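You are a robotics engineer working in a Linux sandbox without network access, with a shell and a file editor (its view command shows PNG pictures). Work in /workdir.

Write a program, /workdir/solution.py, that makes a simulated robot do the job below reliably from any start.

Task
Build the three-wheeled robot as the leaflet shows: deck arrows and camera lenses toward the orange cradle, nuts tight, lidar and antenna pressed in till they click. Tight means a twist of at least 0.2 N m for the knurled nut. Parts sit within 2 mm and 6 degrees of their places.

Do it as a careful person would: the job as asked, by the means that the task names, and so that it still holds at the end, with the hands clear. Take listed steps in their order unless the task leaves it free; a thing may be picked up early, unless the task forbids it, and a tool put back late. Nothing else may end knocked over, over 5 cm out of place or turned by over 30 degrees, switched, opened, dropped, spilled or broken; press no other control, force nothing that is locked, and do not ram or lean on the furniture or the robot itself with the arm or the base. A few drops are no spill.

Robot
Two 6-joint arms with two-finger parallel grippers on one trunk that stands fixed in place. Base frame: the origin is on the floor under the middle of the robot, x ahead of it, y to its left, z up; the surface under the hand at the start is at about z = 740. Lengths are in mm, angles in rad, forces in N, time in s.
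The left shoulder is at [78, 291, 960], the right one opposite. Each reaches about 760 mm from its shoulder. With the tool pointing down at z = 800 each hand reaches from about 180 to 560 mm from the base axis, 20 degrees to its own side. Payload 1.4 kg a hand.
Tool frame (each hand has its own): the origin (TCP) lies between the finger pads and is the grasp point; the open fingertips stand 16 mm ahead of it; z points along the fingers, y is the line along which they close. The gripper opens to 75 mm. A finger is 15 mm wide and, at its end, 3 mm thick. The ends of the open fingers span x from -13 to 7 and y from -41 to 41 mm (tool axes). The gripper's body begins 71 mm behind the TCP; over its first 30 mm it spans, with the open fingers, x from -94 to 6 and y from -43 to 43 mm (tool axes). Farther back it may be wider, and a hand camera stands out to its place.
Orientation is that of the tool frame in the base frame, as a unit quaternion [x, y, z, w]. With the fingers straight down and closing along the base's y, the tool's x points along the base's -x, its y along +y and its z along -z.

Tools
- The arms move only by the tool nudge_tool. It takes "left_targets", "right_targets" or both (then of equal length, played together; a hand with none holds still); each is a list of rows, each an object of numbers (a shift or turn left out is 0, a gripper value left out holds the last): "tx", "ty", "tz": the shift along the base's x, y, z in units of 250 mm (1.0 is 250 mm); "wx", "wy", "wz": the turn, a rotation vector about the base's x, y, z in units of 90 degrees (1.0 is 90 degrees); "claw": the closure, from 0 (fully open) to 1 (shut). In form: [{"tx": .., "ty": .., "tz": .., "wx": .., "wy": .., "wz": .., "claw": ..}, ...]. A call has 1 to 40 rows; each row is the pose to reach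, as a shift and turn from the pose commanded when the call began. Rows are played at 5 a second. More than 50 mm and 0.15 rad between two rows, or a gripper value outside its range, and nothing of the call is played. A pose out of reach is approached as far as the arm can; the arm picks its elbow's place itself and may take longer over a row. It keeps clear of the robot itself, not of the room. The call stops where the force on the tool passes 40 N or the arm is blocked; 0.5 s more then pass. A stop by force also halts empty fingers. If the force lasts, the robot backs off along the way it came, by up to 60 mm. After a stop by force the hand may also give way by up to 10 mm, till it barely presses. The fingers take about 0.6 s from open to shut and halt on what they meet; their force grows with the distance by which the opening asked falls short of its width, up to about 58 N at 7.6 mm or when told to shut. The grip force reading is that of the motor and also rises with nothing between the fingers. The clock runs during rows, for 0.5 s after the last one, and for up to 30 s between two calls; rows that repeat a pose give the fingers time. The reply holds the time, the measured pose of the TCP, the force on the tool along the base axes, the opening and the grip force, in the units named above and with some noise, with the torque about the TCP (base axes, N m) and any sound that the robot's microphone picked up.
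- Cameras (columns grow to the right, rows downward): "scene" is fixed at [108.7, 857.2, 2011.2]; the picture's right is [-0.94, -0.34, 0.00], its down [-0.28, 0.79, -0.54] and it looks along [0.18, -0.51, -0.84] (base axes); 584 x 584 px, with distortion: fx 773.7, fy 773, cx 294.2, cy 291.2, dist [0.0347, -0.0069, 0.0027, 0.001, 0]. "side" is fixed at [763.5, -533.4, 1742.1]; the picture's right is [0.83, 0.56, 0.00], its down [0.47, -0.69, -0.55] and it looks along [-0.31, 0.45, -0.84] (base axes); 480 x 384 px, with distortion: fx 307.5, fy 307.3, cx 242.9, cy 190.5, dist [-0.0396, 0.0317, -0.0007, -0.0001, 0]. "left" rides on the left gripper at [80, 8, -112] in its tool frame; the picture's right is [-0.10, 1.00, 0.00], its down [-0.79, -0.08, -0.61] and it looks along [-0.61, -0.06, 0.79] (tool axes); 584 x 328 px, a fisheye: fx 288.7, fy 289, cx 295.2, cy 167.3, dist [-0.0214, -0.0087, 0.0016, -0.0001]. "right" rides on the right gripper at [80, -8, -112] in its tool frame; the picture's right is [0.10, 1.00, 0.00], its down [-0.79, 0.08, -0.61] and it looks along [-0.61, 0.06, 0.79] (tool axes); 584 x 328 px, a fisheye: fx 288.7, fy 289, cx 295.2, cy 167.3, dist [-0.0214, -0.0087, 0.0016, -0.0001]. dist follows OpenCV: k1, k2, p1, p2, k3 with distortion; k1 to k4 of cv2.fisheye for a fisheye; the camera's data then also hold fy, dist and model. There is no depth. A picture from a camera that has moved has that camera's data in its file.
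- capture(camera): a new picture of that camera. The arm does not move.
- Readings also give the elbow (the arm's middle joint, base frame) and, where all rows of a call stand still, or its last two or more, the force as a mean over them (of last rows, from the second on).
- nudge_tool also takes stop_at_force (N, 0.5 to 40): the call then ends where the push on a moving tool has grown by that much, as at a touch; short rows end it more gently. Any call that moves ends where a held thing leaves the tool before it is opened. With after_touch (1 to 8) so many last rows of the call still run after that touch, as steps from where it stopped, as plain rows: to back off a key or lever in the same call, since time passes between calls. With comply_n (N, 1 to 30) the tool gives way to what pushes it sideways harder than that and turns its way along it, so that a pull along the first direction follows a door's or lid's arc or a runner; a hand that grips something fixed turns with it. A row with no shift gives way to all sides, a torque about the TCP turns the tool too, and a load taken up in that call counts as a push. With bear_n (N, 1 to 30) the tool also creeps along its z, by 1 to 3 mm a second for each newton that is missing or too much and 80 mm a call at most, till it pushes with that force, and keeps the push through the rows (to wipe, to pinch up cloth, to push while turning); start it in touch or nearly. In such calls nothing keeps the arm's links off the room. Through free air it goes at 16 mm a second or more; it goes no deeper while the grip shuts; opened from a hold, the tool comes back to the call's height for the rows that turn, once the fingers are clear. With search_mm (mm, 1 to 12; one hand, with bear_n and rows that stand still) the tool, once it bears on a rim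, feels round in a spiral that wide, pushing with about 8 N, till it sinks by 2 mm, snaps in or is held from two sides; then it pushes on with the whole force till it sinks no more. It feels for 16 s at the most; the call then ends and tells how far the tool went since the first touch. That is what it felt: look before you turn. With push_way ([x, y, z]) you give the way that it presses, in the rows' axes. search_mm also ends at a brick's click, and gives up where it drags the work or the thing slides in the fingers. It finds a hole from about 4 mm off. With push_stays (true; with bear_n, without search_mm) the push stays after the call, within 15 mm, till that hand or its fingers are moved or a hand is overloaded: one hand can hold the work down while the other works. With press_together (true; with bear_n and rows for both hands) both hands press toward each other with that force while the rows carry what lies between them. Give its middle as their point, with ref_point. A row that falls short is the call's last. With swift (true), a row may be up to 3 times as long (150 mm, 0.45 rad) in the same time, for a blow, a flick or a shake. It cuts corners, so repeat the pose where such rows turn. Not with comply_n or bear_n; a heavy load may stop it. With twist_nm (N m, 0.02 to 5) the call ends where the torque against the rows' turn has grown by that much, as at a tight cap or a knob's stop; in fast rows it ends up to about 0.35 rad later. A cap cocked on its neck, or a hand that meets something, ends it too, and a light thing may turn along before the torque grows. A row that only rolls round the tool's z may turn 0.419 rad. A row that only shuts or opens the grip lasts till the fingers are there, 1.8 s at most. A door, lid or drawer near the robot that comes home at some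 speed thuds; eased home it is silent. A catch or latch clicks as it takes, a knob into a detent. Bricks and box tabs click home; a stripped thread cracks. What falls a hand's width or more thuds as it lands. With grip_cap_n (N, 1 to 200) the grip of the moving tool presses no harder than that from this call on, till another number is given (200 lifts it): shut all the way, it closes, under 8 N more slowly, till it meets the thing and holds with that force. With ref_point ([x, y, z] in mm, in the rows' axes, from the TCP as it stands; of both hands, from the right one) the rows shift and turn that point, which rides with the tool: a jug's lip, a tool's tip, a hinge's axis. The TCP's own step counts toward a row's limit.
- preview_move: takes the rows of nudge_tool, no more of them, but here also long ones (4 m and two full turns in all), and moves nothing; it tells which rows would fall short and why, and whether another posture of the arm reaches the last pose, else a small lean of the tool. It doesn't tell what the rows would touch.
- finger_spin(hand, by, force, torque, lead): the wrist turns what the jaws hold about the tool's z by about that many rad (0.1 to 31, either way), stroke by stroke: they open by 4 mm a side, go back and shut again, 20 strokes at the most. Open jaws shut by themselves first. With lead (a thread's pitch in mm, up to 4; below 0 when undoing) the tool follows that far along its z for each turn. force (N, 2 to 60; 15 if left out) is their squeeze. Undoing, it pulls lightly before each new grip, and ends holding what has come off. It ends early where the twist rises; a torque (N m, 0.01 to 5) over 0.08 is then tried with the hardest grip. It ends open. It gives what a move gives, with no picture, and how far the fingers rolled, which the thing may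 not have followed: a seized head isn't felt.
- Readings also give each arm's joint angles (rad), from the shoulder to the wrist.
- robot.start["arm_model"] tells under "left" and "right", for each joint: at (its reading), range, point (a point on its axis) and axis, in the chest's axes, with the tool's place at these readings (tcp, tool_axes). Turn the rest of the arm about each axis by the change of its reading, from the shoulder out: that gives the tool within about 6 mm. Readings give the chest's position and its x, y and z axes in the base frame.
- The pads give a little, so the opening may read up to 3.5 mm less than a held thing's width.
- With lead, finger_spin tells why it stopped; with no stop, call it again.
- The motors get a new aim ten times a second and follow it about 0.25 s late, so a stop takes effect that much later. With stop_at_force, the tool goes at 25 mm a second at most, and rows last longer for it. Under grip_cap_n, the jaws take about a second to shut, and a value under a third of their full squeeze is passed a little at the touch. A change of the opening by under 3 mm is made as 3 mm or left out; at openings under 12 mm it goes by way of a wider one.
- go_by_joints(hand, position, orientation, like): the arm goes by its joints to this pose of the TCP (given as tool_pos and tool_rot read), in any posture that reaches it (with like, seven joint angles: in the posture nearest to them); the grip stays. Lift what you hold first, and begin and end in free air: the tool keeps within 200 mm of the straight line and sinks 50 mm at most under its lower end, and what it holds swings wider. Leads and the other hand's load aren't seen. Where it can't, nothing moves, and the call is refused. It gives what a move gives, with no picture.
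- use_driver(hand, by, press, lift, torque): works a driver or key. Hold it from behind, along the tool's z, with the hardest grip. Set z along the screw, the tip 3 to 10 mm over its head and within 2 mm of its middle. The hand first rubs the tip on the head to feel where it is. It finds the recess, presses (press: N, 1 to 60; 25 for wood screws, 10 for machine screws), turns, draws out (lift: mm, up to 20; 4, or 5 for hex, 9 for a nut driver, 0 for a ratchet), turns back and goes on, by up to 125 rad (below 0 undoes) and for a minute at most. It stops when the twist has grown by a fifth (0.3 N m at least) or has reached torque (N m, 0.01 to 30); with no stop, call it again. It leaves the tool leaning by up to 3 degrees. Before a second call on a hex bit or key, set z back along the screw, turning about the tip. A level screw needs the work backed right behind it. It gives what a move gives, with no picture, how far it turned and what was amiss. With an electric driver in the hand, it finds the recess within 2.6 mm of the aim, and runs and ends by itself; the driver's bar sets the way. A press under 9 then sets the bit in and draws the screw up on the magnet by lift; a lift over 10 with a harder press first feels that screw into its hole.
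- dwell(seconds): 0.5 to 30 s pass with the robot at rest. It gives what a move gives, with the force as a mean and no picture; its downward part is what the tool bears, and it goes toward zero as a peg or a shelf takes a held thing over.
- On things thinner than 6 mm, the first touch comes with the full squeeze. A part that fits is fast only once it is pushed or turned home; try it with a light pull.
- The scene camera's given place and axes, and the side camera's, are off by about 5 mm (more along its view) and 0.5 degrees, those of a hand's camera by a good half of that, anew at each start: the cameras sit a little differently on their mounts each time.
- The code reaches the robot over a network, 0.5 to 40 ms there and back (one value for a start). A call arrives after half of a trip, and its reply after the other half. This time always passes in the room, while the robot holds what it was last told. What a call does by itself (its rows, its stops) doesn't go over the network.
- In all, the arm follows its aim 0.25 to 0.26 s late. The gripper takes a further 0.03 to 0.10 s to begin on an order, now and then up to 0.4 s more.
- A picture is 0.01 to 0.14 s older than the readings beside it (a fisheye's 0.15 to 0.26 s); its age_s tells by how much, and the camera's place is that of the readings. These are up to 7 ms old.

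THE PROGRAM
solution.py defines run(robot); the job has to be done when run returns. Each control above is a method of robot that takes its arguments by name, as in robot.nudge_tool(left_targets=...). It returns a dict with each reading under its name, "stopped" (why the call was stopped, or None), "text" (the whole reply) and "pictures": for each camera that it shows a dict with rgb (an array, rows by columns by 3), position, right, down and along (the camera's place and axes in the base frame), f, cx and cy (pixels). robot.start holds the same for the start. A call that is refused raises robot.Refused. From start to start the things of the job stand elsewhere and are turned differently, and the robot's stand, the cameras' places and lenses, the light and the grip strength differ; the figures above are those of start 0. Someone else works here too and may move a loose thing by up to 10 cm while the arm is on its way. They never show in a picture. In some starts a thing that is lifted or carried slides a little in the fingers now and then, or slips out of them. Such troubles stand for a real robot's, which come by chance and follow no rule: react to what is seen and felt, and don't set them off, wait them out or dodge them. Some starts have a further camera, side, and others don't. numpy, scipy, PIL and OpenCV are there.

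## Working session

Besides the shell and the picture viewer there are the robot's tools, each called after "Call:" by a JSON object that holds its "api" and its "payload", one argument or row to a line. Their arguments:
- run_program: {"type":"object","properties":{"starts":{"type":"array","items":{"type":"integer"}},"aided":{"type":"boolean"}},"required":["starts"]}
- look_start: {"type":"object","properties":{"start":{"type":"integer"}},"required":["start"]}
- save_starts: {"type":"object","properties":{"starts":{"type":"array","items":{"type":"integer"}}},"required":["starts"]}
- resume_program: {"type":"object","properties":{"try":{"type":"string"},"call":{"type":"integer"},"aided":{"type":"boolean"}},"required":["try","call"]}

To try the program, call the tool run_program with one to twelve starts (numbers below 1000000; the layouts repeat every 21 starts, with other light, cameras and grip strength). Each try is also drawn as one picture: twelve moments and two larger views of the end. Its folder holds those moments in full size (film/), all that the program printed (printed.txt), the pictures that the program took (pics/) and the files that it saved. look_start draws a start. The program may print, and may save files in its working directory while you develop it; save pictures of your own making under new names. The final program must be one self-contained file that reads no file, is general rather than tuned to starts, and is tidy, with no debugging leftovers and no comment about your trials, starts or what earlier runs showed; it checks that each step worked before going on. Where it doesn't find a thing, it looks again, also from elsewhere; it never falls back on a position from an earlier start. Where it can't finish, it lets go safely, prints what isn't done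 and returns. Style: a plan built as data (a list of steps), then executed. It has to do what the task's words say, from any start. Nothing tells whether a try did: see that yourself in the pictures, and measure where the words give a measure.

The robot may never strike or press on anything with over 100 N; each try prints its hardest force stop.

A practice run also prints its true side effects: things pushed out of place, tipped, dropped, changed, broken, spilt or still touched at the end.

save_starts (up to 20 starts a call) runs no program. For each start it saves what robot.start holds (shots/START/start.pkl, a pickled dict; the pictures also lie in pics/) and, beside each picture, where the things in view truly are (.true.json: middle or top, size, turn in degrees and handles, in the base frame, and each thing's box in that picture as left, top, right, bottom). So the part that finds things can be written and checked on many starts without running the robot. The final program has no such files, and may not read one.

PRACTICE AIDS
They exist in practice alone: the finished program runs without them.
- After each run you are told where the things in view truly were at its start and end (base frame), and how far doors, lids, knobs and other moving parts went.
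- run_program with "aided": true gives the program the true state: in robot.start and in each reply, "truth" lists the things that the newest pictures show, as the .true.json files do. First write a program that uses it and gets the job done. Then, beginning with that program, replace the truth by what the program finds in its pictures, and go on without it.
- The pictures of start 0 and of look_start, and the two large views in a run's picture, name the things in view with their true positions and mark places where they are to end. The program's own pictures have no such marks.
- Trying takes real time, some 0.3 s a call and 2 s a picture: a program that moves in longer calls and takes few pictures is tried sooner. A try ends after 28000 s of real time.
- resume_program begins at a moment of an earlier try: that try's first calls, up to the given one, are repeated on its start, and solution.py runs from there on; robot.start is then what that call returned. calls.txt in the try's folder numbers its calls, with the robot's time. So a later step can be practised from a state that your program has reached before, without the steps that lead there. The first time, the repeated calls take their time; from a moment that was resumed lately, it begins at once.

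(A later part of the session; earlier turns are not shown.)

```bash
cd /workdir && cat src/f_arm.py src/g_space.py src/k_plan.py
```

```text
# ---------------------------------------------------------------- moving the arms

OPEN, SHUT = 75.0, 1.0
BEND = radians(14)  # The most by which the elbow follows in one row.
STIFFNESS = np.array([80.0, 80, 80, 10, 10, 10])
# How far the joints trail their aims: against their motion, then for each N m of load against their motion and at rest.
DRAG, LOADED_DRAG, DROOP = radians([(0.36, 0.29, 0.2, 0.78, 0.78, 0.78), (0, 0.14, 0.18, 0.55, 1.1, 0), (0, -0.03, -0.05, -0.27, -0.86, 0)])
SCATTER = radians([0.06, 0.15, 0.12, 0.15, 0.12, 0.12])


class Trouble(Exception):
    """Something did not go as meant; the step may be tried again."""


def backed(tools, distance):
    """The tool poses drawn back as nearly straight up as the open fingers can without sweeping sideways."""
    closing = tools[..., :3, 1]
    return pose(at=distance * unit(UP - closing * closing[..., 2:])) @ tools


class Friction:
    """Learns how far an arm's joints trail their aims: a factor on each one's drag and droop, and the weight in the hand."""

    def __init__(self, hand):
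        self.hand, self.factors, self.cov = hand, np.r_[np.ones(12), 0], np.diag(np.repeat([0.15, 0.5, 0], [6, 6, 1]) ** 2)

    def terms(self, joints, ways):
        load, lift = gravity_load(self.hand, joints), jacobian(self.hand, joints, tool_at(self.hand, joints)[:3, 3])[2]
        return np.c_[np.diag(ways * (DRAG + LOADED_DRAG * abs(load))), np.diag(DROOP * load), lift / 1000 / STIFFNESS]

    def lag(self, joints, ways=0):
        return self.terms(joints, ways) @ self.factors

    def weigh(self, weight):
        self.factors[-1], self.cov[-1], self.cov[:, -1] = weight, 0, 0
        self.cov[-1, -1] = (0.5 * weight) ** 2

    def learn(self, joints, ways, lag):
        """Takes in the lags after a slow move. Folding or stretching the arm hardly moves the tool, and is followed loosely."""
        moved, folding = ways != 0, radians([0, 0.35, -0.8, 0.65, 0, 0])
        terms, noise = self.terms(joints, ways)[moved], (np.diag(1.7 * SCATTER) ** 2 + np.outer(folding, folding))[moved][:, moved]
        surprise = np.clip(lag[moved] - terms @ self.factors, -0.025, 0.025)
        gain = self.cov @ terms.T @ np.linalg.inv(terms @ self.cov @ terms.T + noise)
        self.factors += gain @ surprise
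        self.cov += np.diag(np.repeat([0.015, 0.05, 0], [6, 6, 1]) ** 2) - gain @ terms @ self.cov


class Arm:
    """Drives one arm by its joints. Friction makes each joint trail its aim, so the aim leads by what was learnt of that."""

    def __init__(self, rig, hand):
        self.rig, self.sight, self.hand = rig, rig.sight, hand
        self.aim, self.friction, self.stopped = self.reading, Friction(hand), False

    @property
    def reading(self):
        return self.sight.postures[self.hand].joints

    @property
    def joints(self):
        return self.sight.joints(self.hand)

    @property
    def tool(self):
        return self.sight.tool(self.hand)

    @property
    def opening(self):
        return self.sight.openings[self.hand]

    @property
    def load(self):
        return next((body for body in self.sight.bodies if body.hand == self.hand), None)

    def joints_for(self, tools):
        return joints_for(self.hand, inverse(self.sight.stand(self.hand)) @ tools, self.sight.longer(self.hand))

    def tool_at(self, joints):
        return self.sight.stand(self.hand) @ tool_at(self.hand, joints, self.sight.longer(self.hand))

    def jacobian(self, point):
        stand = self.sight.stand(self.hand)
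        return twist_axes(stand) @ jacobian(self.hand, self.joints, carry(inverse(stand), point), self.sight.longer(self.hand))

    def give(self, point):
        """How far the aims have to lead for each newton with which this point is to push down."""
        return -self.jacobian(point)[2] / 1000 / STIFFNESS

    def outward(self, point):
        return unit((point - arm_base(self.hand)) * (1, 1, 0))

    def room(self, joints):
        """How far each joint is from its limits, the elbow also from full stretch."""
        read = joints - self.sight.belief.values[self.hand, "zero"]
        room = np.minimum(np.minimum(read, joints) - JOINT_LOW, JOINT_HIGH - np.maximum(read, joints))
        room[..., 2] = np.minimum(room[..., 2], read[..., 2] - 0.42)
        return room

    def strain(self, joints):
        """A cost for postures near the joints' limits or at full stretch; infinite beyond."""
        room = self.room(joints)
        cost = (np.maximum(0.3 - room, 0) ** 2).sum(-1) * 15
        return np.where((room > 0.07).all(-1), cost, np.inf)

    def balls(self, joints, opening=None, loaded=True):
        """The balls of hand, load and arm at these postures."""
        local = hand_balls(self.hand, self.opening if opening is None else opening)
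        if loaded and self.load:
            skin = carry(self.sight.belief.values[self.load], self.load.shape.skin[:int(20 + 2 * self.load.shape.radius)])
            local = np.vstack([local, np.c_[skin, np.full(len(skin), 3)]])
        links = link_balls(self.hand, joints)
        links[..., :3] = carry(self.sight.stand(self.hand), links[..., :3])
        return np.concatenate([placed(self.tool_at(joints), local), links], -2)

    def play(self, rows, openings, **options):
        """Plays rows of aims, and the openings that are given by row. A stop puts the aims of both arms where these are."""
        rows = np.clip(rows, np.maximum(JOINT_LOW + 0.01, (-9, -9, 0.33, -9, -9, -9)), JOINT_HIGH - 0.01)
        for first in range(0, len(rows), 40):
            start, targets = tool_at(self.hand, self.aim), []
            for row, self.aim in enumerate(rows[first:first + 40], first):
                twist = twist_between(start, tool_at(self.hand, self.aim)) / np.repeat([250, np.pi / 2], 3)
                targets.append(dict(zip(("tx", "ty", "tz", "wx", "wy", "wz"), twist.tolist())))
                if openings.get(row) is not None:
                    targets[-1]["claw"] = float(np.clip(1 - openings[row] / OPEN, 0, 1))
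            reply = self.rig.take_in(self.rig.robot.nudge_tool(**{self.hand + "_targets": targets}, **options))
            short = [key for key in reply if "out of reach" in key]
            if reply["stopped"] or short:
                trailing = 0 if reply["stopped"] else self.sight.postures[self.hand].factors[self.hand, "play"]
                other = self.rig.other(self)
                self.aim, self.stopped = self.reading + self.friction.lag(self.joints, trailing), True
                other.aim, other.stopped = other.reading if reply["stopped"] else other.aim, True
                raise Trouble(f"the {self.hand} arm was stopped: {reply['stopped'] or short[0]}")

    def send(self, aims, pace=47, opening=None):
        """Plays these aims, with as many rows between them as the pace (mm a row) asks for. The fingers move from half way on."""
        rows, last = [], self.aim
        for aim in aims:
            tools = tool_at(self.hand, np.linspace(last, aim, 9))
            speed = 8 * norm([twist_between(a, b).reshape(2, 3) for a, b in zip(tools, tools[1:])], axis=2).max(0)
            count = int(max(speed[0] / pace, speed[1] / min(0.14, pace / 150), abs(aim - last)[2] / BEND)) + 1
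            rows += list(np.linspace(last, aim, count + 1)[1:])
            last = aim
        rows += [last] * (pace > 20)
        self.play(rows, {max(len(rows) - 2, 0) // 2: opening})

    def lead(self, path):
        """Aims that take the true joints along the path, and the way that each joint goes last."""
        play = self.sight.postures[self.hand].factors[self.hand, "play"]
        last, lag, ways, aims = self.joints, self.aim - self.reading, np.zeros(6), []
        for goal in path:
            moving = abs(goal - last) > 2e-4
            ways, play = (np.where(moving, np.sign(goal - last), old) for old in (ways, play))
            wanted = np.where(moving, self.friction.lag(goal, ways), lag)
            if not aims:
                turning = np.where(moving, self.friction.lag(last, ways), lag) - lag
                aims += [self.aim + 0.85 * turning] * bool((abs(turning) > 0.007).any())
            aims.append(goal - self.sight.joint_error(self.sight.factors(self.hand, goal, play)) + wanted)
            last, lag = goal, wanted
        return aims, ways

    def follow(self, path, pace=47, touching=False, opening=None, push=0):
        """Moves the true joints along the path; slowly in free air, this also teaches how much they trail."""
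        before, (aims, ways) = self.reading, self.lead(path)
        self.send(np.array(aims + aims[-1:]) + push, pace, opening)
        if pace <= 20 and not touching:
            self.friction.learn(self.joints, ways * ((self.reading - before) * ways > 0.002), self.aim - self.reading)

    def swing(self, path, opening):
        """Sets the fingers and goes on from the path's first posture at one a row. It aims wide of the bends, which the arm cuts."""
        aims = self.lead([*(path[1:-1] - 0.55 * np.diff(path, 2, axis=0)), path[-1]])[0]
        self.play([*aims, aims[-1]], {0: opening}, swift=True)

    def line(self, goal, step=12):
        """Joint angles along the straight way to this pose of the tool."""
        start = self.tool
        twist = twist_between(start, goal)
        count = int(max(norm(twist[:3]) / step, norm(twist[3:]) / 0.1)) + 1
        path = self.joints_for(np.array([twisted(start, twist * (k + 1) / count) for k in range(count)]))
        if not np.isfinite(path).all():
            raise Trouble(f"the {self.hand} arm does not reach that far")
        return path

    def rise(self, height, pace=20):
        """Draws the hand back by this much, or as far as it reaches."""
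        path = self.joints_for((shift(z=np.linspace(0, height, 8)[1:]) @ self.tool) if self.load
                               else np.array([backed(self.tool, part * height / 7) for part in range(1, 8)]))
        reached = (self.room(path) > 0.03).all(1)
        self.follow(path[reached] if reached.all() else [*path[reached], self.joints - (0, height / 500, 0, 0, 0, 0)], pace)

    def settle(self, goal, weights, tries, touching=False, usable=range(6)):
        """Brings the tool so near the goal that the weighted twist is under 1, moving as few joints as will do."""
        for _ in range(tries):
            miss = weights @ twist_between(self.tool, goal)
            if norm(miss) < 1:
                return True
            slopes = weights @ self.jacobian(self.tool[:3, 3])
            choices = []
            for chosen in (list(chosen) for count in range(len(usable)) for chosen in itertools.combinations(usable, count + 1)):
                step, part = np.zeros(6), slopes[:, chosen]
                step[chosen] = np.linalg.solve(part.T @ part + 30 * np.eye(len(chosen)), part.T @ miss)
                choices.append((norm(miss - slopes @ step) ** 2 + norm(part * SCATTER[chosen]) ** 2, step))
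            self.follow([self.joints + min(choices, key=lambda choice: choice[0])[1]], 10, touching)
        return norm(weights @ twist_between(self.tool, goal)) < 1

    def relax(self):
        """Puts each aim in the middle of its joint's dead band, so that the hand stays put when it lets go."""
        self.send([self.reading + self.friction.lag(self.joints)], pace=15)

    def reset(self):
        """Makes the aim known again after a stop, by sending the arm to where it is."""
        if self.stopped:
            reply, aim = self.rig.reply, self.reading
            with suppress(self.rig.robot.Refused):
                self.rig.take_in(self.rig.robot.go_by_joints(hand=self.hand, position=list(reply[self.hand + "_tool_pos"]),
                                                             orientation=list(reply[self.hand + "_tool_rot"]),
                                                             like=list(reply[self.hand + "_joint angles"])))
                self.aim, self.stopped = aim, False

    def grip(self, opening):
        self.play([self.aim] * 2, {0: opening})


class Rig:
    """The robot: its readings, its cameras and its two arms."""

    def __init__(self, robot):
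        self.robot, self.sight, self.clicks, self.floor = robot, Sight(), 0, BENCH + 140
        self.troubles = Trouble, robot.Refused, ValueError, LookupError
        self.take_in(robot.start)
        self.arms = {hand: Arm(self, hand) for hand in HANDS}
        self.fixed_cameras = [camera for camera in ("scene", "side") if camera in robot.start["pictures"]]

    def take_in(self, reply):
        """Reads the joints, made finer by the tool's pose, which is rounded less."""
        for hand in HANDS:
            read, side = reply[hand + "_joint angles"], SIDE[hand]
            joints = np.array([side * read[0], read[1], read[3], read[4], side * (read[5] - np.pi / 2), side * read[6]])
            tool = pose(Rotation.from_quat(reply[hand + "_tool_rot"]).as_matrix(), reply[hand + "_tool_pos"])
            weights = 1 / np.repeat([0.14, 0.001], 3)
            slopes = jacobian(hand, joints, tool[:3, 3]) * weights[:, None]
            miss = twist_between(tool_at(hand, joints), tool) * weights
            joints += np.linalg.solve(slopes.T @ slopes + np.eye(6) / 0.0004 ** 2, slopes.T @ miss)
            self.sight.read(hand, joints, reply[hand + "_gripper_width"])
        self.reply, self.still = reply, False
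        self.clicks += "snap" in reply["text"] or "click" in reply["text"]
        if (extra := [line for line in reply["text"].split("\n") if not line.startswith(("left_", "right_", "chest", "t:", "stops so far", "left joints", "right joints"))]): note("TEXT", extra)  #dbg
        return reply

    def rest(self):
        """Lets the joints come to rest."""
        if not self.still:
            self.take_in(self.robot.dwell(seconds=0.5))
            self.still = True

    def capture(self, camera):
        self.rest()
        return self.sight.take(camera, self.robot.capture(camera=camera)["pictures"][camera])

    def other(self, arm):
        return next(other for other in self.arms.values() if other is not arm)


# ---------------------------------------------------------------- room to move

FAR = 45.0
PARKED = {hand: np.array([-0.45 * SIDE[hand], -0.15, 1.75, 1.2, 0, 0]) for hand in HANDS}


class Space:
    """What one arm must keep clear of: the bench, the bodies that it does not hold, and further balls."""

    def __init__(self, arm, skip=(), balls=np.zeros((0, 4))):
        self.arm, self.balls, self.things = arm, balls, []
        for body in arm.sight.bodies:
            if body.hand != arm.hand and body not in skip:
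                frame = arm.sight.where(body)
                corners = carry(frame, body.shape.corners)
                self.things.append((body.shape, inverse(frame), corners.min(0) - FAR, corners.max(0) + FAR))

    @classmethod
    def beside(cls, arm, postures=None, skip=()):
        """The space that the other arm leaves, where it is and where it is going to be."""
        other = arm.rig.other(arm)
        balls = other.balls(np.array([other.joints, *([] if postures is None else postures)]), loaded=False)
        coarse = np.concatenate([balls[:, :-11:9], balls[:, -11:]], 1)
        return cls(arm, skip, coarse.reshape(-1, 4) + (0, 0, 0, 14 if postures is None else 32))

    def gaps(self, balls, floor=None):
        """How far each ball is from everything, up to FAR."""
        flat = balls.reshape(-1, 4).astype(np.float32)
        middles, radii = flat[:, :3], flat[:, 3]
        gaps = np.minimum(middles[:, 2] - radii - (floor or self.arm.rig.floor), FAR)
        lows, highs = (middles - radii[:, None]).T.copy(), (middles + radii[:, None]).T.copy()
        lowest, highest = lows.min(1), highs.max(1)

        def within(low, high):
            if (lowest > high).any() or (highest < low).any():
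                return []
            return np.flatnonzero(((highs > low[:, None]) & (lows < high[:, None])).all(0))

        for shape, back, low, high in self.things:
            near = within(low, high)
            if len(near):
                gaps[near] = np.minimum(gaps[near], shape.distance(carry(back, middles[near])) - radii[near])
        if len(self.balls):
            reach = self.balls[:, 3:] + FAR
            near = within((self.balls[:, :3] - reach).min(0), (self.balls[:, :3] + reach).max(0))
            if len(near):
                apart = (cdist(middles[near], self.balls[:, :3]) - self.balls[:, 3]).min(1)
                gaps[near] = np.minimum(gaps[near], apart - radii[near])
        return gaps.reshape(balls.shape[:-1])

    def clearance(self, postures, opening=None, loaded=True):
        """The least gap at each posture. The robot guards its trunk by the aims that it is given, so these keep off it too."""
        arm = self.arm
        gaps = self.gaps(arm.balls(postures, opening, loaded)).min(-1)
        aimed = tool_at(arm.hand, postures + arm.reading - arm.joints)
        near = aimed[:, 0, 3] < 350
        if near.any():
            balls = placed(aimed[near], hand_balls(arm.hand, arm.opening if opening is None else opening)[::-3])
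            trunk = SHAPES["trunk"].distance(balls[..., :3].reshape(-1, 3)).reshape(len(balls), -1) - balls[..., 3]
            gaps[near] = np.minimum(gaps[near], trunk.min(1) - 12)
        return gaps

    def route(self, goal, opening=None, wanted=22):
        """Joint angles from here to the goal, straight or by way of higher postures."""
        arm, random = self.arm, self.arm.sight.random
        start = arm.joints
        ends = self.clearance(np.array([start, goal]), opening)

        def raised(joints, height):
            higher = arm.joints_for(shift(z=height) @ arm.tool_at(joints))
            return higher if np.isfinite(arm.strain(higher)) else joints - (0, height / 450, 0, 0, 0, 0)

        def drawn_in(joints, share):
            return joints + share * (np.r_[joints[0], PARKED[arm.hand][1:4], joints[4:]] - joints)

        ways = [[], *([raised(start, a), raised(goal, b)] for a, b in
                      ((50, 50), (100, 50), (50, 100), (100, 100), (160, 100), (100, 160), (160, 160), (220, 220)))]
        ways += [[raised(start, height), drawn_in(start, share), drawn_in(goal, share), raised(goal, height)]
                 for share in (0.6, 1) for height in (50, 120)]
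        ways += [[start + (aside, -0.1, 0, 0, 0, 0), drawn_in(start, 0.7) + (aside, 0, 0, 0, 0, 0), raised(goal, 100)] for aside in (-0.25, 0.25)]
        ways += [[raised(start, random.uniform(0, 120)), drawn_in((start + goal) / 2, random.random()) + random.normal(0, 0.3, 6),
                  raised(goal, random.uniform(0, 120))] for _ in range(25)]
        best, best_lack = None, np.inf
        for way in ways:
            if way and not np.isfinite(arm.strain(np.array(way))[1:-1]).all():
                continue
            corners = np.array([start, *way, goal])
            counts = (abs(np.diff(corners, axis=0)) @ (550, 550, 400, 250, 170, 110) / 25).astype(int) + 1
            path = np.vstack([np.linspace(a, b, n + 1)[1:] for a, b, n in zip(corners, corners[1:], counts)])
            places = arm.tool_at(np.vstack([start, path]))[:, :3, 3]
            run = np.cumsum(norm(np.diff(places, axis=0), axis=1))
            needed = np.minimum(wanted, np.minimum(ends[0] + 0.25 * run, ends[1] + 0.25 * (run[-1] - run)) - 2)
            lack = (needed - self.clearance(path, opening)).max()
            if lack < best_lack:
                best, best_lack = corners[1:], lack
            if lack <= 0:
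                break
        if best_lack > 0.45 * wanted:
            raise Trouble(f"the {arm.hand} arm finds no way")
        return best

    def viewpoint(self, target, near, far, slope, unlike=(), roll=None, wanted=24):
        """A posture whose camera sees the target from about this slope, and from another side than these directions."""
        arm, count = self.arm, 4000
        low, high = np.array([(-25, -25, -45, -100, 19, -16), (25, 62, 45, 100, 29, 16)])
        heading, tilt, side, rolled, up, across = radians(arm.sight.random.uniform(low, high, (count, 6))).T
        heading += np.arctan2(*(target - arm_base(arm.hand))[1::-1])
        tools = turn("z", heading) @ turn("y", np.pi - tilt) @ turn("x", side) @ turn("z", rolled)
        ways = (tools @ turn("y", -up) @ turn("x", across))[:, :3, 2]
        distance = arm.sight.random.uniform(near, far, count)
        tools[:, :3, 3] = target - ways * distance[:, None] - tools[:, :3, :3] @ (80, -8 * SIDE[arm.hand], -112)
        postures = arm.joints_for(tools)
        cost = (arm.strain(postures) + distance / 120 + 0.2 * norm(postures - arm.joints, axis=1)
                + ((np.arcsin(-ways[:, 2]) - radians(slope)) / 0.35) ** 2)
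        cost += sum(3 * (ways @ other) ** 2 for other in unlike) + (0 if roll is None else 4 * (postures[:, 5] - roll) ** 2)
        order, best, least = np.argsort(cost)[:np.isfinite(cost).sum()], None, np.inf
        for first in range(0, min(len(order), 1200), 60):
            chunk = order[first:first + 60]
            if cost[chunk[0]] > least:
                break
            lines = target - ways[chunk, None] * np.linspace(45, distance[chunk], 14).T[..., None]
            hidden = self.gaps(np.concatenate([lines, np.full(lines.shape[:2] + (1,), 6)], -1), BENCH).min(1) < 0
            total = np.where(self.clearance(postures[chunk]) > wanted, cost[chunk] + 4 * hidden, np.inf)
            if total.min() < least:
                best, least = chunk[total.argmin()], total.min()
        if best is None:
            raise Trouble(f"the {arm.hand} hand finds no place to look from")
        return postures[best]


def park(arm):
    arm.reset()
    if abs(arm.joints - PARKED[arm.hand]).max() > 0.1:
        arm.follow(Space.beside(arm).route(PARKED[arm.hand]))


def travel(arm, goal, opening=None):
    """Takes the arm to this posture; the other one makes way if need be."""
    if not np.isfinite(goal).all():
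        raise Trouble(f"the {arm.hand} arm does not reach that far")
    arm.reset()
    other, path, widest = arm.rig.other(arm), None, max(arm.opening, opening or 0)
    if Space.beside(other, goal[None]).clearance(other.joints[None])[0] > 20:
        with suppress(Trouble):
            path = Space.beside(arm).route(goal, widest)
    if path is None:
        park(other)
        path = Space.beside(arm).route(goal, widest)
    arm.follow(path, opening=opening)
# ---------------------------------------------------------------- the job

PLAN = [
    *(Step("drive", "chassis", third @ shift(78, 0, 45), 11.4) for third in THIRDS),
    *(Step("short", "chassis", third @ shift(-STUD_OUT, 0, 45), 101, (0, 12, 24, 36)) for third in THIRDS),
    Step("lower", "chassis", shift(z=60), 71, (0, 10, 20)),
    Step("computer", "lower", shift(52.1, 0, 4), 7, finish="centre"),
    Step("battery", "lower", shift(-8.1, 0, 4), 12, finish="centre"),
    *(Step("long", "chassis", third @ shift(-STUD_OUT, 0, 89), 67, (0, 12, 24, 36)) for third in THIRDS),
    Step("upper", "chassis", shift(z=114), 17),
    *(Step("nut", "chassis", third @ shift(-STUD_OUT, 0, 118), 13, (6.7,), "screw") for third in THIRDS),
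    Step("antenna", "upper", shift(-30.2, 52, 12.6), 8, (2,), "press", 3),
    Step("lidar", "upper", shift(z=8.7), 8.3, (2,), "push", 3),
    Step("stereo", "upper", shift(57.9, 0, 4), 7, finish="centre"),
]


def run(robot):
    hands, todo = Hands(Eyes(Rig(robot))), list(PLAN)
    try:
        hands.eyes.calibrate()
        hands.eyes.survey()
        checkpoint(hands.eyes, "surveyed")  #dbg
        while todo:
            note("=== STEP", len(PLAN) - len(todo), todo[0].kind)  #dbg
            hands.place(todo[0])
            todo.pop(0)
            checkpoint(hands.eyes)  #dbg
    except hands.rig.troubles as trouble:
        print(f"Giving up: {trouble}.")
        note(traceback.format_exc())  #dbg
        with suppress(*hands.rig.troubles):
            hands.recover(todo[0])
    for arm in hands.rig.arms.values():
        with suppress(*hands.rig.troubles):
            park(arm)
    print("Not fitted: " + ", ".join(KINDS[step.kind].name for step in todo) if todo else "The robot is built.")
```

```bash
cd /workdir && for r in 262 269 270 261 271 272; do echo "=== $r"; grep -v " fit \|candidate\|found \|  see\|  rub\|checkpoint\|doubt\|TEXT" runs/042_start$r/notes.txt | sed 's/  */ /g' | grep -B4 -A1 "TROUBLE" | cut -c1-210 | head -60; done
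```

```text
=== 262
[119 309s] plan drive direct 17.18 best 8.51 pick 0.27 seat 4.25
[119 309s] move left 35.10 False [392.09 -2.1 761.81] [19.24 57.74 70.21 37.37 12.32 40.95] [-39.98 47.65 89.66 25.12 6.79 18.88]
[128 319s] pick miss [ 1.77 0.9 0.26 -0.2 -0. 0.05] above 37.00 opening 51.10
[130 320s] gripped 49.00 35.10 50.10
[130 320s] TROUBLE the fingers do not hold the drive unit as meant 
[134 328s] plan drive direct 17.79 best 8.84 pick 0.33 seat 4.26
--
[473 967s] centred [ 0.34 -1. -1.06 0.39 0.56 -0.26]
[479 973s] verify 0.71 [ 0.8 0.03 -0.21 -0.75 -0.5 -0.75] 0.71 [ 0.94 0.02 -0.28 -0.83 -0.68 -0.82]
[479 975s] === STEP 8 battery
[479 975s] relocate (battery) ([782.15 411.38 741.7 ])
[485 984s] TROUBLE no hand gets hold of the battery 
[487 990s] relocate (battery) ([782.55 412.73 749.92])
[493 1001s] TROUBLE no hand gets hold of the battery 
[494 1004s] haul left cost 29.12 bite 9.00 width 60.00 lean 60.00 [ 8.48 85.4 30.65 4.37 2.26 1.03] way [-79.54 8.58 2. ] -15.10 33.14
--
[959 2382s] pick miss [ 0.21 -0.06 0.74 -0.15 0.25 0.08] above 18.85 opening 42.20
[960 2384s] swing 0.00 h 6.31 M (-0.07 -0.04 -0.03) 37.80 0.10 lag [-0.28 1.71 -2.29 1.61 -0.56 -1.87] off [ 1.94 1.14 -1.2 ]
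[961 2394s] swing 165.00 h 6.31 M (0.06 0.03 0.05) 26.30 13.20 lag [ 0.27 1.98 -2.41 1.21 -0.89 2.5 ] off [ 6.36 -4.06 0.28]
[962 2403s] swing 0.00 h 5.90 M (0.03 -0.02 -0.07) 37.40 0.20 lag [-0.44 1.64 -1.81 1.58 0.45 -2.45] off [5.15 0.5 1.88]
[963 2414s] TROUBLE the left arm was stopped: stopped in row 12 (left hand): the held thing left the tool; the commanded pose is now the measured one 
[967 2423s] stroke left 165.00 lowest 3.50 lean 30.00 [2.65 0. 9.09] ((-26.00 49.00 59.00 70.00 -30.00 -85.00) (-14.00 51.00 55.00 75.00 30.00 91.00))
[976 2430s] pick miss [ 2.08 -0.05 1.2 0.05 0.33 0.15] above 18.79 opening 42.20
[978 2434s] swing 0.00 h 5.98 M (-0.05 0.03 -0.04) 37.40 0.00 lag [-0.27 1.52 -1.81 1.62 -0.16 -1.95] off [ 3.41 -0.24 -0.12]
[979 2444s] swing 165.00 h 5.98 M (0.06 0.03 0.06) 25.60 11.50 lag [ 0.46 1.49 -1.27 0.28 -1.39 2.95] off [ 9.29 -4.13 1.72]
[980 2453s] swing 0.00 h 5.57 M (0.04 -0.03 -0.04) 37.40 0.00 lag [-0.42 1.79 -1.8 1.2 0.55 -1.44] off [5.11 1.02 3.13]
[981 2464s] TROUBLE the left arm was stopped: stopped in row 11 (left hand): the held thing left the tool; the commanded pose is now the measured one 
[985 2469s] stroke left 120.00 lowest 3.50 lean 37.50 [3.23 0. 8.7 ] ((-28.00 49.00 60.00 70.00 -37.00 -88.00) (-14.00 31.00 92.00 28.00 26.00 39.00))
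--
[997 2510s] swing 0.00 h 4.94 M (0.03 -0.03 -0.04) 37.80 0.00 lag [-0.07 1.62 -1.66 1.59 0.96 -2.11] off [ 5.02 -0.22 0.6 ]
[999 2512s] height 4.40
[1000 2520s] swing 120.00 h 4.40 M (-0.03 0.07 0.09) 25.90 9.90 lag [ 0.41 0.83 -1.19 2.97 1.51 2.34] off [5.8 2.92 0.91]
[1001 2528s] swing 0.00 h 4.10 M (0.03 -0.02 -0.03) 37.80 0.00 lag [-0.09 1.53 -1.31 1.35 1.21 -2.22] off [ 5.82 -0.59 1.76]
[1002 2535s] TROUBLE the left arm was stopped: stopped in row 6 (left hand): the held thing left the tool; the commanded pose is now the measured one 
[1006 2539s] stroke left 75.00 lowest 2.76 lean 45.00 [3.75 0. 8.25] ((-31.00 50.00 61.00 70.00 -45.00 -91.00) (-21.00 23.00 111.00 1.00 -4.00 -5.00))
--
[1019 2573s] swing 0.00 h 3.91 M (0.04 -0.01 -0.03) 37.40 0.10 lag [-0.07 1.59 -1.6 1.84 1.45 -2.22] off [ 6.2 -1.12 1.34]
[1021 2574s] height 3.64
[1022 2581s] swing 75.00 h 3.64 M (0.00 0.06 0.11) 25.60 9.90 lag [ 0.1 -1.99 0.81 0.82 1.92 2.28] off [6.42 1.9 0.52]
[1023 2586s] swing 0.00 h 3.45 M (-0.02 -0.01 -0.04) 37.10 0.00 lag [ 0.74 2.19 0.01 3.56 1.15 -1.82] off [ -1.77 -16.92 13.1 ]
[1023 2586s] TROUBLE the fingers catch on something beside the nut 
[1026 2596s] stroke left 75.00 lowest 3.50 lean 37.50 [ 3.23 0. 12.2 ] ((-29.00 49.00 60.00 70.00 -37.00 -88.00) (-21.00 26.00 102.00 15.00 -3.00 -5.00))
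[1033 2603s] pick miss [ 0.84 1.63 0.39 -0.29 0.24 -0.2 ] above 15.89 opening 42.20
[1034 2606s] swing 0.00 h 3.71 M (0.06 -0.06 -0.05) 37.10 0.00 lag [ 0.13 1.64 -1.82 1.55 0.92 -1.73] off [ 4.71 0.68 -0.48]
[1035 2612s] swing 75.00 h 3.71 M (-0.06 0.09 0.13) 26.30 14.60 lag [ 0.29 -1.91 0.55 0.53 1.57 2.02] off [ 4.75 2.09 -1.41]
[1036 2618s] swing 0.00 h 3.53 M (0.02 0.00 -0.05) 37.10 0.20 lag [ 0.37 2.6 -1.21 3.93 1.46 -1.73] off [ 3.19 -13.7 11.72]
[1036 2618s] TROUBLE the fingers catch on something beside the nut 
[1039 2627s] stroke left 75.00 lowest 2.49 lean 45.00 [ 3.75 0. 11.75] ((-31.00 50.00 60.00 71.00 -45.00 -91.00) (-21.00 22.00 112.00 1.00 -4.00 -5.00))
--
[1051 2662s] swing 0.00 h 3.24 M (0.07 -0.01 -0.07) 37.40 0.10 lag [-0.06 1.56 -1.16 1.03 0.78 -1.48] off [ 4.43 -0.62 2. ]
[1053 2663s] height 2.94
[1054 2670s] swing 75.00 h 2.94 M (0.07 0.04 0.09) 25.90 12.30 lag [-0. -1.68 0.92 0.02 1.66 2.15] off [4.5 2.01 1.58]
[1055 2677s] swing 0.00 h 2.75 M (0.03 -0.03 -0.08) 37.80 0.00 lag [-0.05 1.66 -1.41 1.62 1.51 -1.65] off [ 6.14 -1.84 2.81]
[1056 2688s] TROUBLE the left arm was stopped: stopped in row 7 (left hand): the held thing left the tool; the commanded pose is now the measured one 
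[1056 2688s] Traceback (most recent call last):
=== 269
[91 239s] plan drive direct inf best 6.02 pick 0.24 seat 1.94
[91 239s] move left 35.10 False [ 332.16 -135.87 761.81] [ 9.27 28.21 123.07 36.74 -1.51 9.36] [-68.38 65.79 57.22 54.88 -17.94 96.96]
[98 248s] pick miss [ 1.21 0.51 -0.11 -0.15 -0.11 0.02] above 37.00 opening 49.10
[100 249s] gripped 45.60 35.10 56.30
[100 249s] TROUBLE the fingers do not hold the drive unit as meant 
[104 256s] plan drive direct inf best 7.38 pick 1.12 seat 1.94
[104 256s] move left 35.10 False [313.84 169.58 761.81] [ 8.7 34.88 115.13 45.45 -2.43 8.59] [ -6.22 38.22 118.25 35.51 24.17 -63.77]
[111 263s] pick miss [-1.19 0.01 -0.51 -0.07 -0.01 0.26] above 37.00 opening 48.10
[113 264s] gripped 45.40 35.10 55.60
[113 264s] TROUBLE the fingers do not hold the drive unit as meant 
[116 268s] plan drive direct inf best 7.31 pick 1.45 seat 1.92
=== 270
[102 224s] plan drive direct 21.20 best 4.04 pick 0.23 seat 0.76
[102 224s] move left 35.10 False [323.39 17.18 761.81] [-18.01 26.55 122.37 25.16 -2.75 -17.7 ] [-39.9 48.04 88.38 46.36 3.9 -54.82]
[111 236s] pick miss [ 2.01 -1.27 -0.54 0.17 -0.17 -0.09] above 37.00 opening 51.10
[113 237s] gripped 45.50 35.10 53.20
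[113 237s] TROUBLE the fingers do not hold the drive unit as meant 
[116 241s] plan drive direct 22.18 best 5.29 pick 1.25 seat 0.76
--
[413 763s] down [ -0.27 -0.87 -70.92 0.06 0.06 -0.19] 0.08 to 0.00 stride 29.72 lag [-0.24 1.45 0.69 -1.88 0.55 0.68]
[419 771s] verify 0.82 [-0.03 0.23 -1.11 -0.13 -0.09 0.03] 0.82 [ 0.06 0.39 -1.48 -0.06 -0.06 0.14]
[419 772s] === STEP 7 computer
[419 772s] relocate (computer) ([788.55 259.7 740.48])
[425 782s] TROUBLE no hand gets hold of the computer 
[427 787s] relocate (computer) ([787.99 256.07 740.13])
[433 797s] TROUBLE no hand gets hold of the computer 
[434 799s] relocate (computer) ([788.79 262.05 739.81])
[440 808s] TROUBLE no hand gets hold of the computer 
[441 810s] relocate (computer) ([788.7 260.22 738.84])
[447 819s] TROUBLE no hand gets hold of the computer 
[448 822s] relocate (computer) ([787.79 259.59 741.75])
[454 831s] TROUBLE no hand gets hold of the computer 
[455 833s] relocate (computer) ([787.53 259.22 738.98])
[461 842s] TROUBLE no hand gets hold of the computer 
[461 842s] Traceback (most recent call last):
=== 261
[143 304s] plan drive direct 7.15 best 7.15 pick 1.04 seat 6.71
[143 304s] move right 54.00 True [617.72 -36.78 785. ] [-24.59 42.44 100.66 16.82 17.69 102.61] [15.72 65.51 59.13 21.2 -8.46 78.54]
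[152 314s] pick miss [-1.29 0.71 0.53 -0.12 -0.07 0.26] above 37.00 opening 70.00
[154 315s] gripped 52.50 54.00 56.10
[155 317s] TROUBLE the right arm was stopped: stopped in row 9 (right hand): the held thing left the tool; the commanded pose is now the measured one 
[158 320s] relocate (drive) ([ 517.5 -495.14 809.6 ])
--
[298 520s] missed [ 2.72 -2.82 3.21 -5.67 0.32 -0.19]
[303 529s] hover [-4.03 -3.74 9.44 -4.8 0.19 -0.11]
[307 536s] approach [-1.48 -1.76 5.39 -4.84 0.46 0.16] lean [-4.78 0.62 0. ]
[317 555s] down [ 2.47 -1.44 -10.61 0.17 -0.83 0.1 ] 0.79 to 0.00 stride 6.76 lag [-0.26 -2.63 0.34 -2.12 -1.51 0.76]
[319 557s] TROUBLE the right arm was stopped: right hand out of reach, approached as far as the arm can 
[324 564s] plan drive direct 10.29 best 10.29 pick 4.53 seat 6.74
--
[333 574s] gripped 52.80 54.00 56.00
[334 575s] down [ 1.23 0.3 -11.43 0.06 -0.49 0.12] -0.03 to 0.00 stride 3.82 lag [ 0.32 1.58 -1.87 0.25 -1.8 -0.47]
[339 580s] verify 0.81 [-0.43 0.1 0.53 -0.26 -0.2 -1.07] 0.82 [-1.07 0.08 1.24 -0.23 -0.03 -1.09]
[339 580s] === STEP 2 drive
[375 621s] TROUBLE the drive unit was not to be seen 
[375 621s] plan drive direct inf best 11.90 pick 2.94 seat 4.66
--
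[635 1049s] verify 0.76 [ 0.23 -0.14 -0.42 -0.08 -0.21 0.4 ] 0.77 [ 0.25 -0.15 -0.51 -0.06 -0.24 0.45]
[635 1050s] === STEP 7 computer
[635 1050s] haul left cost 8.40 bite 16.00 width 40.00 lean 54.00 [ 11.24 82.01 35.99 9.38 -10.39 -7.47] way [-70.56 -37.7 2. ] -18.82 45.00
[646 1060s] pick miss [-5. 0.07 -3.15 -0.03 -0.6 0.04] above 19.01 opening 56.00
[649 1062s] TROUBLE the fingers do not get down beside the computer 
[653 1068s] haul left cost 8.37 bite 16.00 width 40.00 lean 54.00 [ 11.22 81.82 36.32 9.23 -10.41 -7.48] way [-70.57 -37.69 2. ] -18.83 45.00
[664 1078s] pick miss [ 2.34 0.84 -0.55 -0.45 -0.02 0.05] above 19.13 opening 56.00
[667 1080s] TROUBLE the fingers do not get down beside the computer 
[670 1084s] haul left cost 8.58 bite 16.00 width 40.00 lean 54.00 [ 11.22 82.38 35.98 9.01 -10.41 -7.48] way [-70.57 -37.69 2. ] -18.82 45.00
[681 1093s] pick miss [ 4.74 0.38 0.72 -0.2 0.07 0.07] above 22.54 opening 56.00
[684 1095s] TROUBLE the fingers do not get down beside the computer 
[687 1100s] haul left cost 9.04 bite 16.00 width 40.00 lean 56.00 [ 11.13 79.82 42. 3.55 -10.75 -7.16] way [-70.57 -37.69 2. ] -18.53 45.00
--
[785 1260s] === STEP 8 battery
[785 1260s] plan battery direct 6.39 best 6.39 pick 0.34 seat 3.12
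[785 1260s] move left 71.00 True [586.74 30.73 804.39] [20.82 49.65 89.55 6.4 16.79 23.79] [-30.43 58.81 55.66 33.12 -18.13 -25.95]
[796 1272s] pick miss [15.06 -5.05 5.04 0.78 2.13 -1.22] above 21.28 opening 75.00
[799 1275s] TROUBLE the fingers do not get down beside the battery 
[803 1282s] plan battery direct 7.44 best 7.44 pick 1.42 seat 3.12
--
[1021 1754s] === STEP 13 nut
[1021 1754s] plan nut direct 17.60 best 17.60 pick 16.89 seat 1.93
[1021 1754s] move left 26.20 True [644.87 31.18 864.82] [-13.74 80.23 41.15 5.87 4.85 3.62] [-24.05 50.3 69.77 8.13 4.07 3.02]
[1032 1766s] pick miss [ 4.44 -0.41 -0.18 -0.76 0.27 0.36] above 19.26 opening 33.20
[1035 1769s] TROUBLE the fingers do not get down beside the nut 
[1039 1775s] plan nut direct 21.75 best 21.75 pick 21.04 seat 1.93
--
[1360 3045s] swing 0.00 h 0.28 M (-0.05 -0.02 -0.03) 37.30 0.00 lag [-0.33 1.59 -1.89 3.42 -0.92 -1.79] off [ 2.07 -3.12 2.87]
[1361 3051s] swing 36.00 h 0.28 M (0.01 0.02 0.10) 25.70 14.50 lag [ 0.01 -1.9 0.55 0.19 1.3 2.66] off [1.45 1.04 3.72]
[1362 3057s] swing 72.00 h 0.19 M (-0.03 0.06 0.10) 25.40 14.10 lag [-0.08 0.78 -0.33 1.86 0.59 2.51] off [1.41 1.21 2.24]
[1363 3063s] swing 108.00 h 0.10 M (0.02 -0.01 0.11) 25.40 13.70 lag [0.13 0.4 0.49 0.98 0.78 2.62] off [1.46 0.93 3.25]
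[1364 3070s] TROUBLE the left arm was stopped: stopped in row 4 (left hand): the held thing left the tool; the commanded pose is now the measured one 
[1368 3079s] stroke left 135.00 lowest 3.50 lean 37.50 [ 3.23 -0. 8.7 ] ((-31.00 56.00 47.00 67.00 -36.00 -73.00) (-17.00 54.00 52.00 63.00 36.00 69.00))
[1379 3088s] pick miss [-0.58 -0.97 3.46 -0.08 0.15 -0.04] above 15.20 opening 42.20
[1382 3091s] TROUBLE the fingers do not get down beside the nut 
[1385 3095s] stroke left 120.00 lowest 3.50 lean 45.00 [ 3.75 0. 11.75] ((-33.00 43.00 74.00 39.00 -39.00 -54.00) (-14.00 52.00 58.00 58.00 44.00 71.00))
--
[1409 3138s] swing 72.00 h 0.35 M (-0.07 0.01 0.12) 25.70 16.30 lag [ 0.34 1.75 -1.35 1.11 1.97 2.39] off [-4.7 -0.27 2.12]
[1410 3144s] swing 108.00 h 0.26 M (0.03 0.08 0.14) 25.70 16.30 lag [ 0.2 1.73 -1.65 1.94 2.4 3. ] off [-4.03 -0.28 1.4 ]
=== 271
[349 681s] relocate (computer) ([644.13 462.29 738.93])
[355 691s] plan computer direct 4.86 best 4.86 pick 0.95 seat 2.05
[355 691s] move left 33.00 True [369.8 77.25 804.62] [ 13.78 73.07 41.6 38.31 -9.4 -17.74] [-30.83 23.17 114.16 26.91 26.1 54.92]
[366 702s] pick miss [ 0.44 2.86 0.93 -0.28 0.21 -0.48] above 18.49 opening 49.00
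[369 704s] TROUBLE the fingers do not get down beside the computer 
[373 710s] plan computer direct 6.37 best 6.37 pick 2.20 seat 2.05
--
[651 1399s] verify 0.83 [-0. -0.01 0.56 0.14 -0.06 -0. ] 0.83 [ 0.02 -0.03 0.6 0.09 -0.17 0. ]
[652 1402s] stroke left 180.00 lowest 0.33 lean 22.50 [2.03 0. 9.4 ] ((-32.00 54.00 48.00 79.00 -22.00 -92.00) (-26.00 55.00 46.00 81.00 23.00 95.00))
[659 1408s] pick miss [ 0.61 0.09 1.01 0.01 0.18 -0.2 ] above 18.51 opening 42.20
[660 1412s] swing 0.00 h 6.15 M (0.06 -0.04 -0.04) 37.20 0.00 lag [-0.49 1.45 -0.82 1.52 0.91 -2.3 ] off [ 8.99 -2.19 1.74]
[661 1419s] TROUBLE the left arm was stopped: stopped in row 6 (left hand): the held thing left the tool; the commanded pose is now the measured one 
[665 1427s] stroke left 165.00 lowest 0.30 lean 22.50 [2.03 0. 9.4 ] ((-32.00 54.00 49.00 79.00 -22.00 -92.00) (-26.00 50.00 56.00 71.00 23.00 78.00))
[672 1434s] pick miss [ 0.42 -0.89 1.4 0.12 0.25 -0.06] above 18.50 opening 42.20
[673 1437s] swing 0.00 h 6.21 M (0.04 -0.02 -0.04) 37.50 0.00 lag [-0.21 1.41 -1.14 1.22 0.87 -2.04] off [ 7.32 0.2 -0.02]
[674 1445s] swing 165.00 h 6.21 M (0.04 0.00 0.03) 25.50 11.00 lag [ 0.77 1.34 -1.23 1.7 -0.4 2.18] off [ 7.66 -0.25 -0.42]
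[675 1451s] swing 0.00 h 5.80 M (0.05 -0.06 -0.03) 37.50 0.00 lag [-0.23 0.94 0.32 0.69 1.31 -2.12] off [ 8.31 -2.89 3.17]
[676 1458s] TROUBLE the left arm was stopped: stopped in row 6 (left hand): the held thing left the tool; the commanded pose is now the measured one 
[680 1465s] stroke left 120.00 lowest 0.28 lean 22.50 [2.03 0. 9.4 ] ((-31.00 45.00 65.00 60.00 -19.00 -59.00) (-26.00 46.00 64.00 61.00 21.00 62.00))
--
[751 1750s] verify 0.78 [ 0.25 0.34 -0.69 0.36 0.02 -0. ] 0.78 [ 0.89 -0.12 -1.53 0.44 -0.29 -0. ]
[751 1750s] === STEP 14 nut
[751 1751s] plan nut direct 2.73 best 2.73 pick 1.93 seat 1.50
[751 1751s] move right 26.20 True [389.36 134.54 864.52] [ 10.82 13.57 153.69 -17.74 0.93 1. ] [53.06 46.11 63.95 40.79 -4.17 -6.74]
[762 1762s] TROUBLE the right arm was stopped: stopped in row 4 (right hand): the force on the tool passed its limit at 40 N (the readings are from after the stop); the commanded pose is now the measured one 
[767 1768s] plan nut direct 3.61 best 3.61 pick 2.87 seat 1.50
[767 1768s] move left 26.20 True [388.97 134.64 864.57] [-56.93 66.25 66.95 1.87 31.13 27.03] [-43.8 6.53 131.83 9.81 -42.45 -47.07]
[778 1781s] pick miss [-0.67 -1.66 -5.83 -0.39 -0.69 0.16] above 19.21 opening 42.20
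[781 1784s] TROUBLE the fingers do not get down beside the nut 
[784 1790s] plan nut direct 3.00 best 3.00 pick 2.02 seat 1.50
--
[806 1822s] approach [-2.81 0.08 4.72 2.56 -2.71 -0. ] lean [ 2.75 -2.65 -0. ]
[819 1873s] verify 0.80 [-0.58 0.52 0.32 -0.06 0.68 -0. ] 0.79 [-0.65 0.55 0.34 0.07 0.84 -0. ]
[820 1876s] stroke left 120.00 lowest 3.50 lean 15.00 [ 0. -0. 11.5] ((-29.00 26.00 94.00 64.00 -14.00 -104.00) (-28.00 20.00 103.00 44.00 5.00 16.00))
[831 1889s] pick miss [ -6.22 2.42 -10.87 -0.28 -1.73 -0.18] above 16.81 opening 42.20
[834 1907s] TROUBLE the fingers do not get down beside the nut 
[837 1911s] stroke left 75.00 lowest 0.80 lean 15.00 [1.37 0. 9.62] ((-28.00 26.00 95.00 64.00 -14.00 -104.00) (-28.00 21.00 102.00 45.00 -6.00 -28.00))
[848 1924s] pick miss [-4.8 1.13 -9.82 -0.24 -1.27 0.03] above 18.19 opening 42.20
[851 1938s] TROUBLE the fingers do not get down beside the nut 
[854 1942s] stroke left 75.00 lowest 0.77 lean 15.00 [1.37 0. 9.62] ((-28.00 25.00 95.00 64.00 -14.00 -104.00) (-28.00 21.00 102.00 45.00 -6.00 -28.00))
[865 1955s] pick miss [ -4.31 -0.19 -10.04 -0.05 -1.37 0.26] above 18.16 opening 42.20
[869 1970s] swing 0.00 h 6.50 M (0.07 0.04 -0.06) 37.50 0.10 lag [-0.46 1.54 -3.9 5.37 0.98 -2.01] off [ 4.18 -3.31 -9.92]
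[869 1970s] TROUBLE the fingers catch on something beside the nut 
[872 1984s] stroke left 75.00 lowest 1.46 lean 7.50 [0. 0. 8.] ((-18.00 19.00 107.00 52.00 8.00 -109.00) (-22.00 38.00 79.00 70.00 5.00 -37.00))
[883 1997s] pick miss [ 1.89 7.31 -8.99 -1.59 -1.01 0.05] above 19.08 opening 42.20
[886 2007s] TROUBLE the fingers do not get down beside the nut 
[886 2007s] Traceback (most recent call last):
=== 272
[679 1451s] down [ 0.91 -0.95 -14.88 0.08 -0.19 -0.07] 2.12 to 0.00 stride 14 lag [-0.26 -2.62 1.14 -2.49 0.88 0.74]
[685 1459s] verify 0.79 [-0.95 -0.14 -1.93 0.17 0.02 0.04] 0.79 [-0.88 -0.2 -2.04 0.19 0.03 0.09]
[689 1465s] verify 0.79 [-0.89 -0.14 -1.82 0.04 -0.01 -0.02] 0.78 [-0.88 -0.13 -1.98 0.05 0.02 -0.01]
[692 1469s] verify 0.77 [-0.86 -0.1 -1.71 -0.03 -0.05 0.05] 0.77 [-0.87 -0.13 -1.81 -0.02 -0.01 0.06]
[692 1469s] TROUBLE the upper deck does not sit right 
[693 1472s] plan upper direct 3.13 best 3.13 pick 2.69 seat 2.24
--
[983 2642s] swing 0.00 h 1.25 M (0.00 -0.04 -0.03) 37.00 0.10 lag [-0.4 1.65 -1.44 1.38 -0.06 -0.97] off [ 2.93 -0.52 2.44]
[984 2653s] swing 135.00 h 1.25 M (0.06 0.15 0.10) 26.00 21.80 lag [ 0.34 2.12 -2.37 2.27 0.69 2.25] off [ 0.9 -0.21 0.64]
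[985 2665s] swing 0.00 h 0.92 M (-0.01 -0.02 -0.06) 37.00 0.10 lag [-0.57 1.47 -1.12 1.58 -0.34 -1.36] off [ 4.06 -1.69 2.2 ]
[986 2675s] swing 113.42 h 0.92 M (-0.03 0.07 0.07) 25.50 19.10 lag [ 0.47 1.67 -1.77 2.39 0.95 2.83] off [ 2.11 -0. 1.14]
[987 2683s] TROUBLE the left arm was stopped: stopped in row 3 (left hand): the held thing left the tool; the commanded pose is now the measured one 
[991 2693s] stroke left 135.00 lowest 3.50 lean 45.00 [ 3.75 0. 11.75] ((-34.00 53.00 54.00 62.00 -44.00 -74.00) (-14.00 51.00 58.00 57.00 44.00 71.00))
--
[1000 2713s] swing 107.58 h 0.90 M (-0.02 0.06 0.12) 25.50 15.10 lag [ 0.46 1.23 -0.82 0.99 1.09 2.39] off [1.2 0.02 0.65]
[1001 2719s] swing 135.00 h 0.63 M (0.04 0.10 0.10) 25.50 15.00 lag [ 0.48 1.45 -1.16 1.06 1.08 2.14] off [ 1.05 -0.25 0.5 ]
[1002 2730s] swing 0.00 h 0.56 M (-0.05 -0.06 -0.03) 37.50 0.10 lag [-0.61 1.66 -1.39 1.87 -0.41 -1.76] off [ 4.31 -1.51 2.52]
[1003 2736s] swing 36.00 h 0.56 M (0.06 0.05 0.05) 24.80 11.20 lag [ 0.17 -1.66 0.57 -0.18 1.57 1.86] off [4.53 1.54 3.69]
[1004 2740s] TROUBLE the left arm was stopped: stopped in row 4 (left hand): the held thing left the tool; the commanded pose is now the measured one 
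[1008 2748s] stroke left 120.00 lowest 3.50 lean 45.00 [ 3.75 0. 11.75] ((-33.00 43.00 74.00 39.00 -39.00 -54.00) (-14.00 51.00 58.00 57.00 44.00 71.00))
--
[1161 3412s] swing 105.00 h 0.49 M (0.04 0.10 0.16) 26.20 22.20 lag [ 0.35 1.97 -1.98 1.69 1.43 2.25] off [-1.04 0.58 0.21]
[1162 3420s] swing 0.00 h 0.40 M (-0.03 0.01 -0.03) 37.30 0.00 lag [-0.48 1.15 -0.16 0.8 -1.14 -1.36] off [ 1.87 -2.01 1.49]
[1164 3422s] height 0.43
[1165 3428s] swing 36.00 h 0.43 M (0.00 0.05 0.12) 23.70 6.60 lag [ 0.3 -1.88 0.95 0.06 1.69 2.07] off [5.24 1.84 5.61]
[1166 3433s] TROUBLE the left arm was stopped: stopped in row 1 (left hand): the held thing left the tool; the commanded pose is now the measured one 
[1170 3441s] stroke right 120.00 lowest 3.50 lean 45.00 [ 3.75 -0. 11.75] ((20.00 62.00 41.00 59.00 -42.00 -62.00) (38.00 60.00 45.00 56.00 40.00 60.00))
--
[1204 3537s] plan antenna direct 0.93 best 0.93 pick 0.42 seat 0.62
[1204 3537s] move right 8.30 True [605.76 -24.53 869.15] [-3.78 57.4 80.23 -8.65 7.64 5.75] [26.02 46.26 72.65 9.63 -1.94 -1.1 ]
[1213 3547s] pick miss [ 3.39 -0.25 -2.46 0.6 0.66 0.65] above 37.00 opening 24.30
[1218 3551s] gripped 12.20 8.30 56.50
[1218 3551s] TROUBLE the fingers do not hold the antenna as meant 
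[1221 3556s] plan antenna direct 1.64 best 1.64 pick 1.12 seat 0.62
--
[1322 3787s] gripped 23.00 22.60 57.00
[1330 3806s] hover [-3.93 -0.59 11.91 0.31 1.78 1.46]
[1337 3830s] approach [-0.65 -0.86 5.15 -1.22 3.94 1.17] lean [-1.27 4.1 0. ]
[1345 3875s] missed [5.42 4.26 3.2 4.11 8.67 3.31]
[1346 3891s] TROUBLE the right arm was stopped: right hand out of reach, approached as far as the arm can 
[1357 3929s] set down [ 0.19 -1.55 0.84 -0.29 0.14 0.12]
--
[1475 4446s] missed [-0.59 1.01 -2.6 1.87 9.64 -0.42]
[1480 4465s] hover [-7. 2.14 15.31 -1.11 3.89 0.3 ]
[1484 4472s] approach [-3.07 0. 5.42 -1.45 4.05 -0.07] lean [-1.3 4.1 0. ]
[1511 4647s] missed [ 0.38 -0.74 -5.3 -1.7 6.78 -2.28]
[1515 4664s] TROUBLE the stereo camera does not go into its seat 
[1525 4686s] set down [-2.65 -1.84 0.39 -0.56 0.56 0.07]
--
[1609 4948s] missed [ 4.52 0.5 1.3 -0.79 3.01 0.24]
[1614 4967s] hover [-4.91 -0.5 11.8 -1.27 3.97 -0.03]
[1618 4974s] approach [-5.94 1.76 1.61 -1.55 5.02 0.02] lean [-1.32 4.09 0. ]
[1633 5043s] missed [ 4.86 -9.13 1.16 -0.28 3.83 -0.96]
[1637 5057s] TROUBLE the stereo camera does not go into its seat 
[1647 5077s] set down [ 0.64 -2.43 0.17 -0.76 0.19 -0.09]
--
[1759 5591s] missed [ 0.03 -0.38 -3.19 0.95 7.15 -1.57]
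[1764 5611s] hover [-7.22 1.41 11.5 -1.38 4.21 0.2 ]
[1768 5618s] approach [-2.62 0.94 7.31 -1.09 4.13 -0.06] lean [-1.32 4.09 0. ]
[1795 5784s] missed [-0.03 -1.5 -3.06 -0.67 6.85 -2.11]
```

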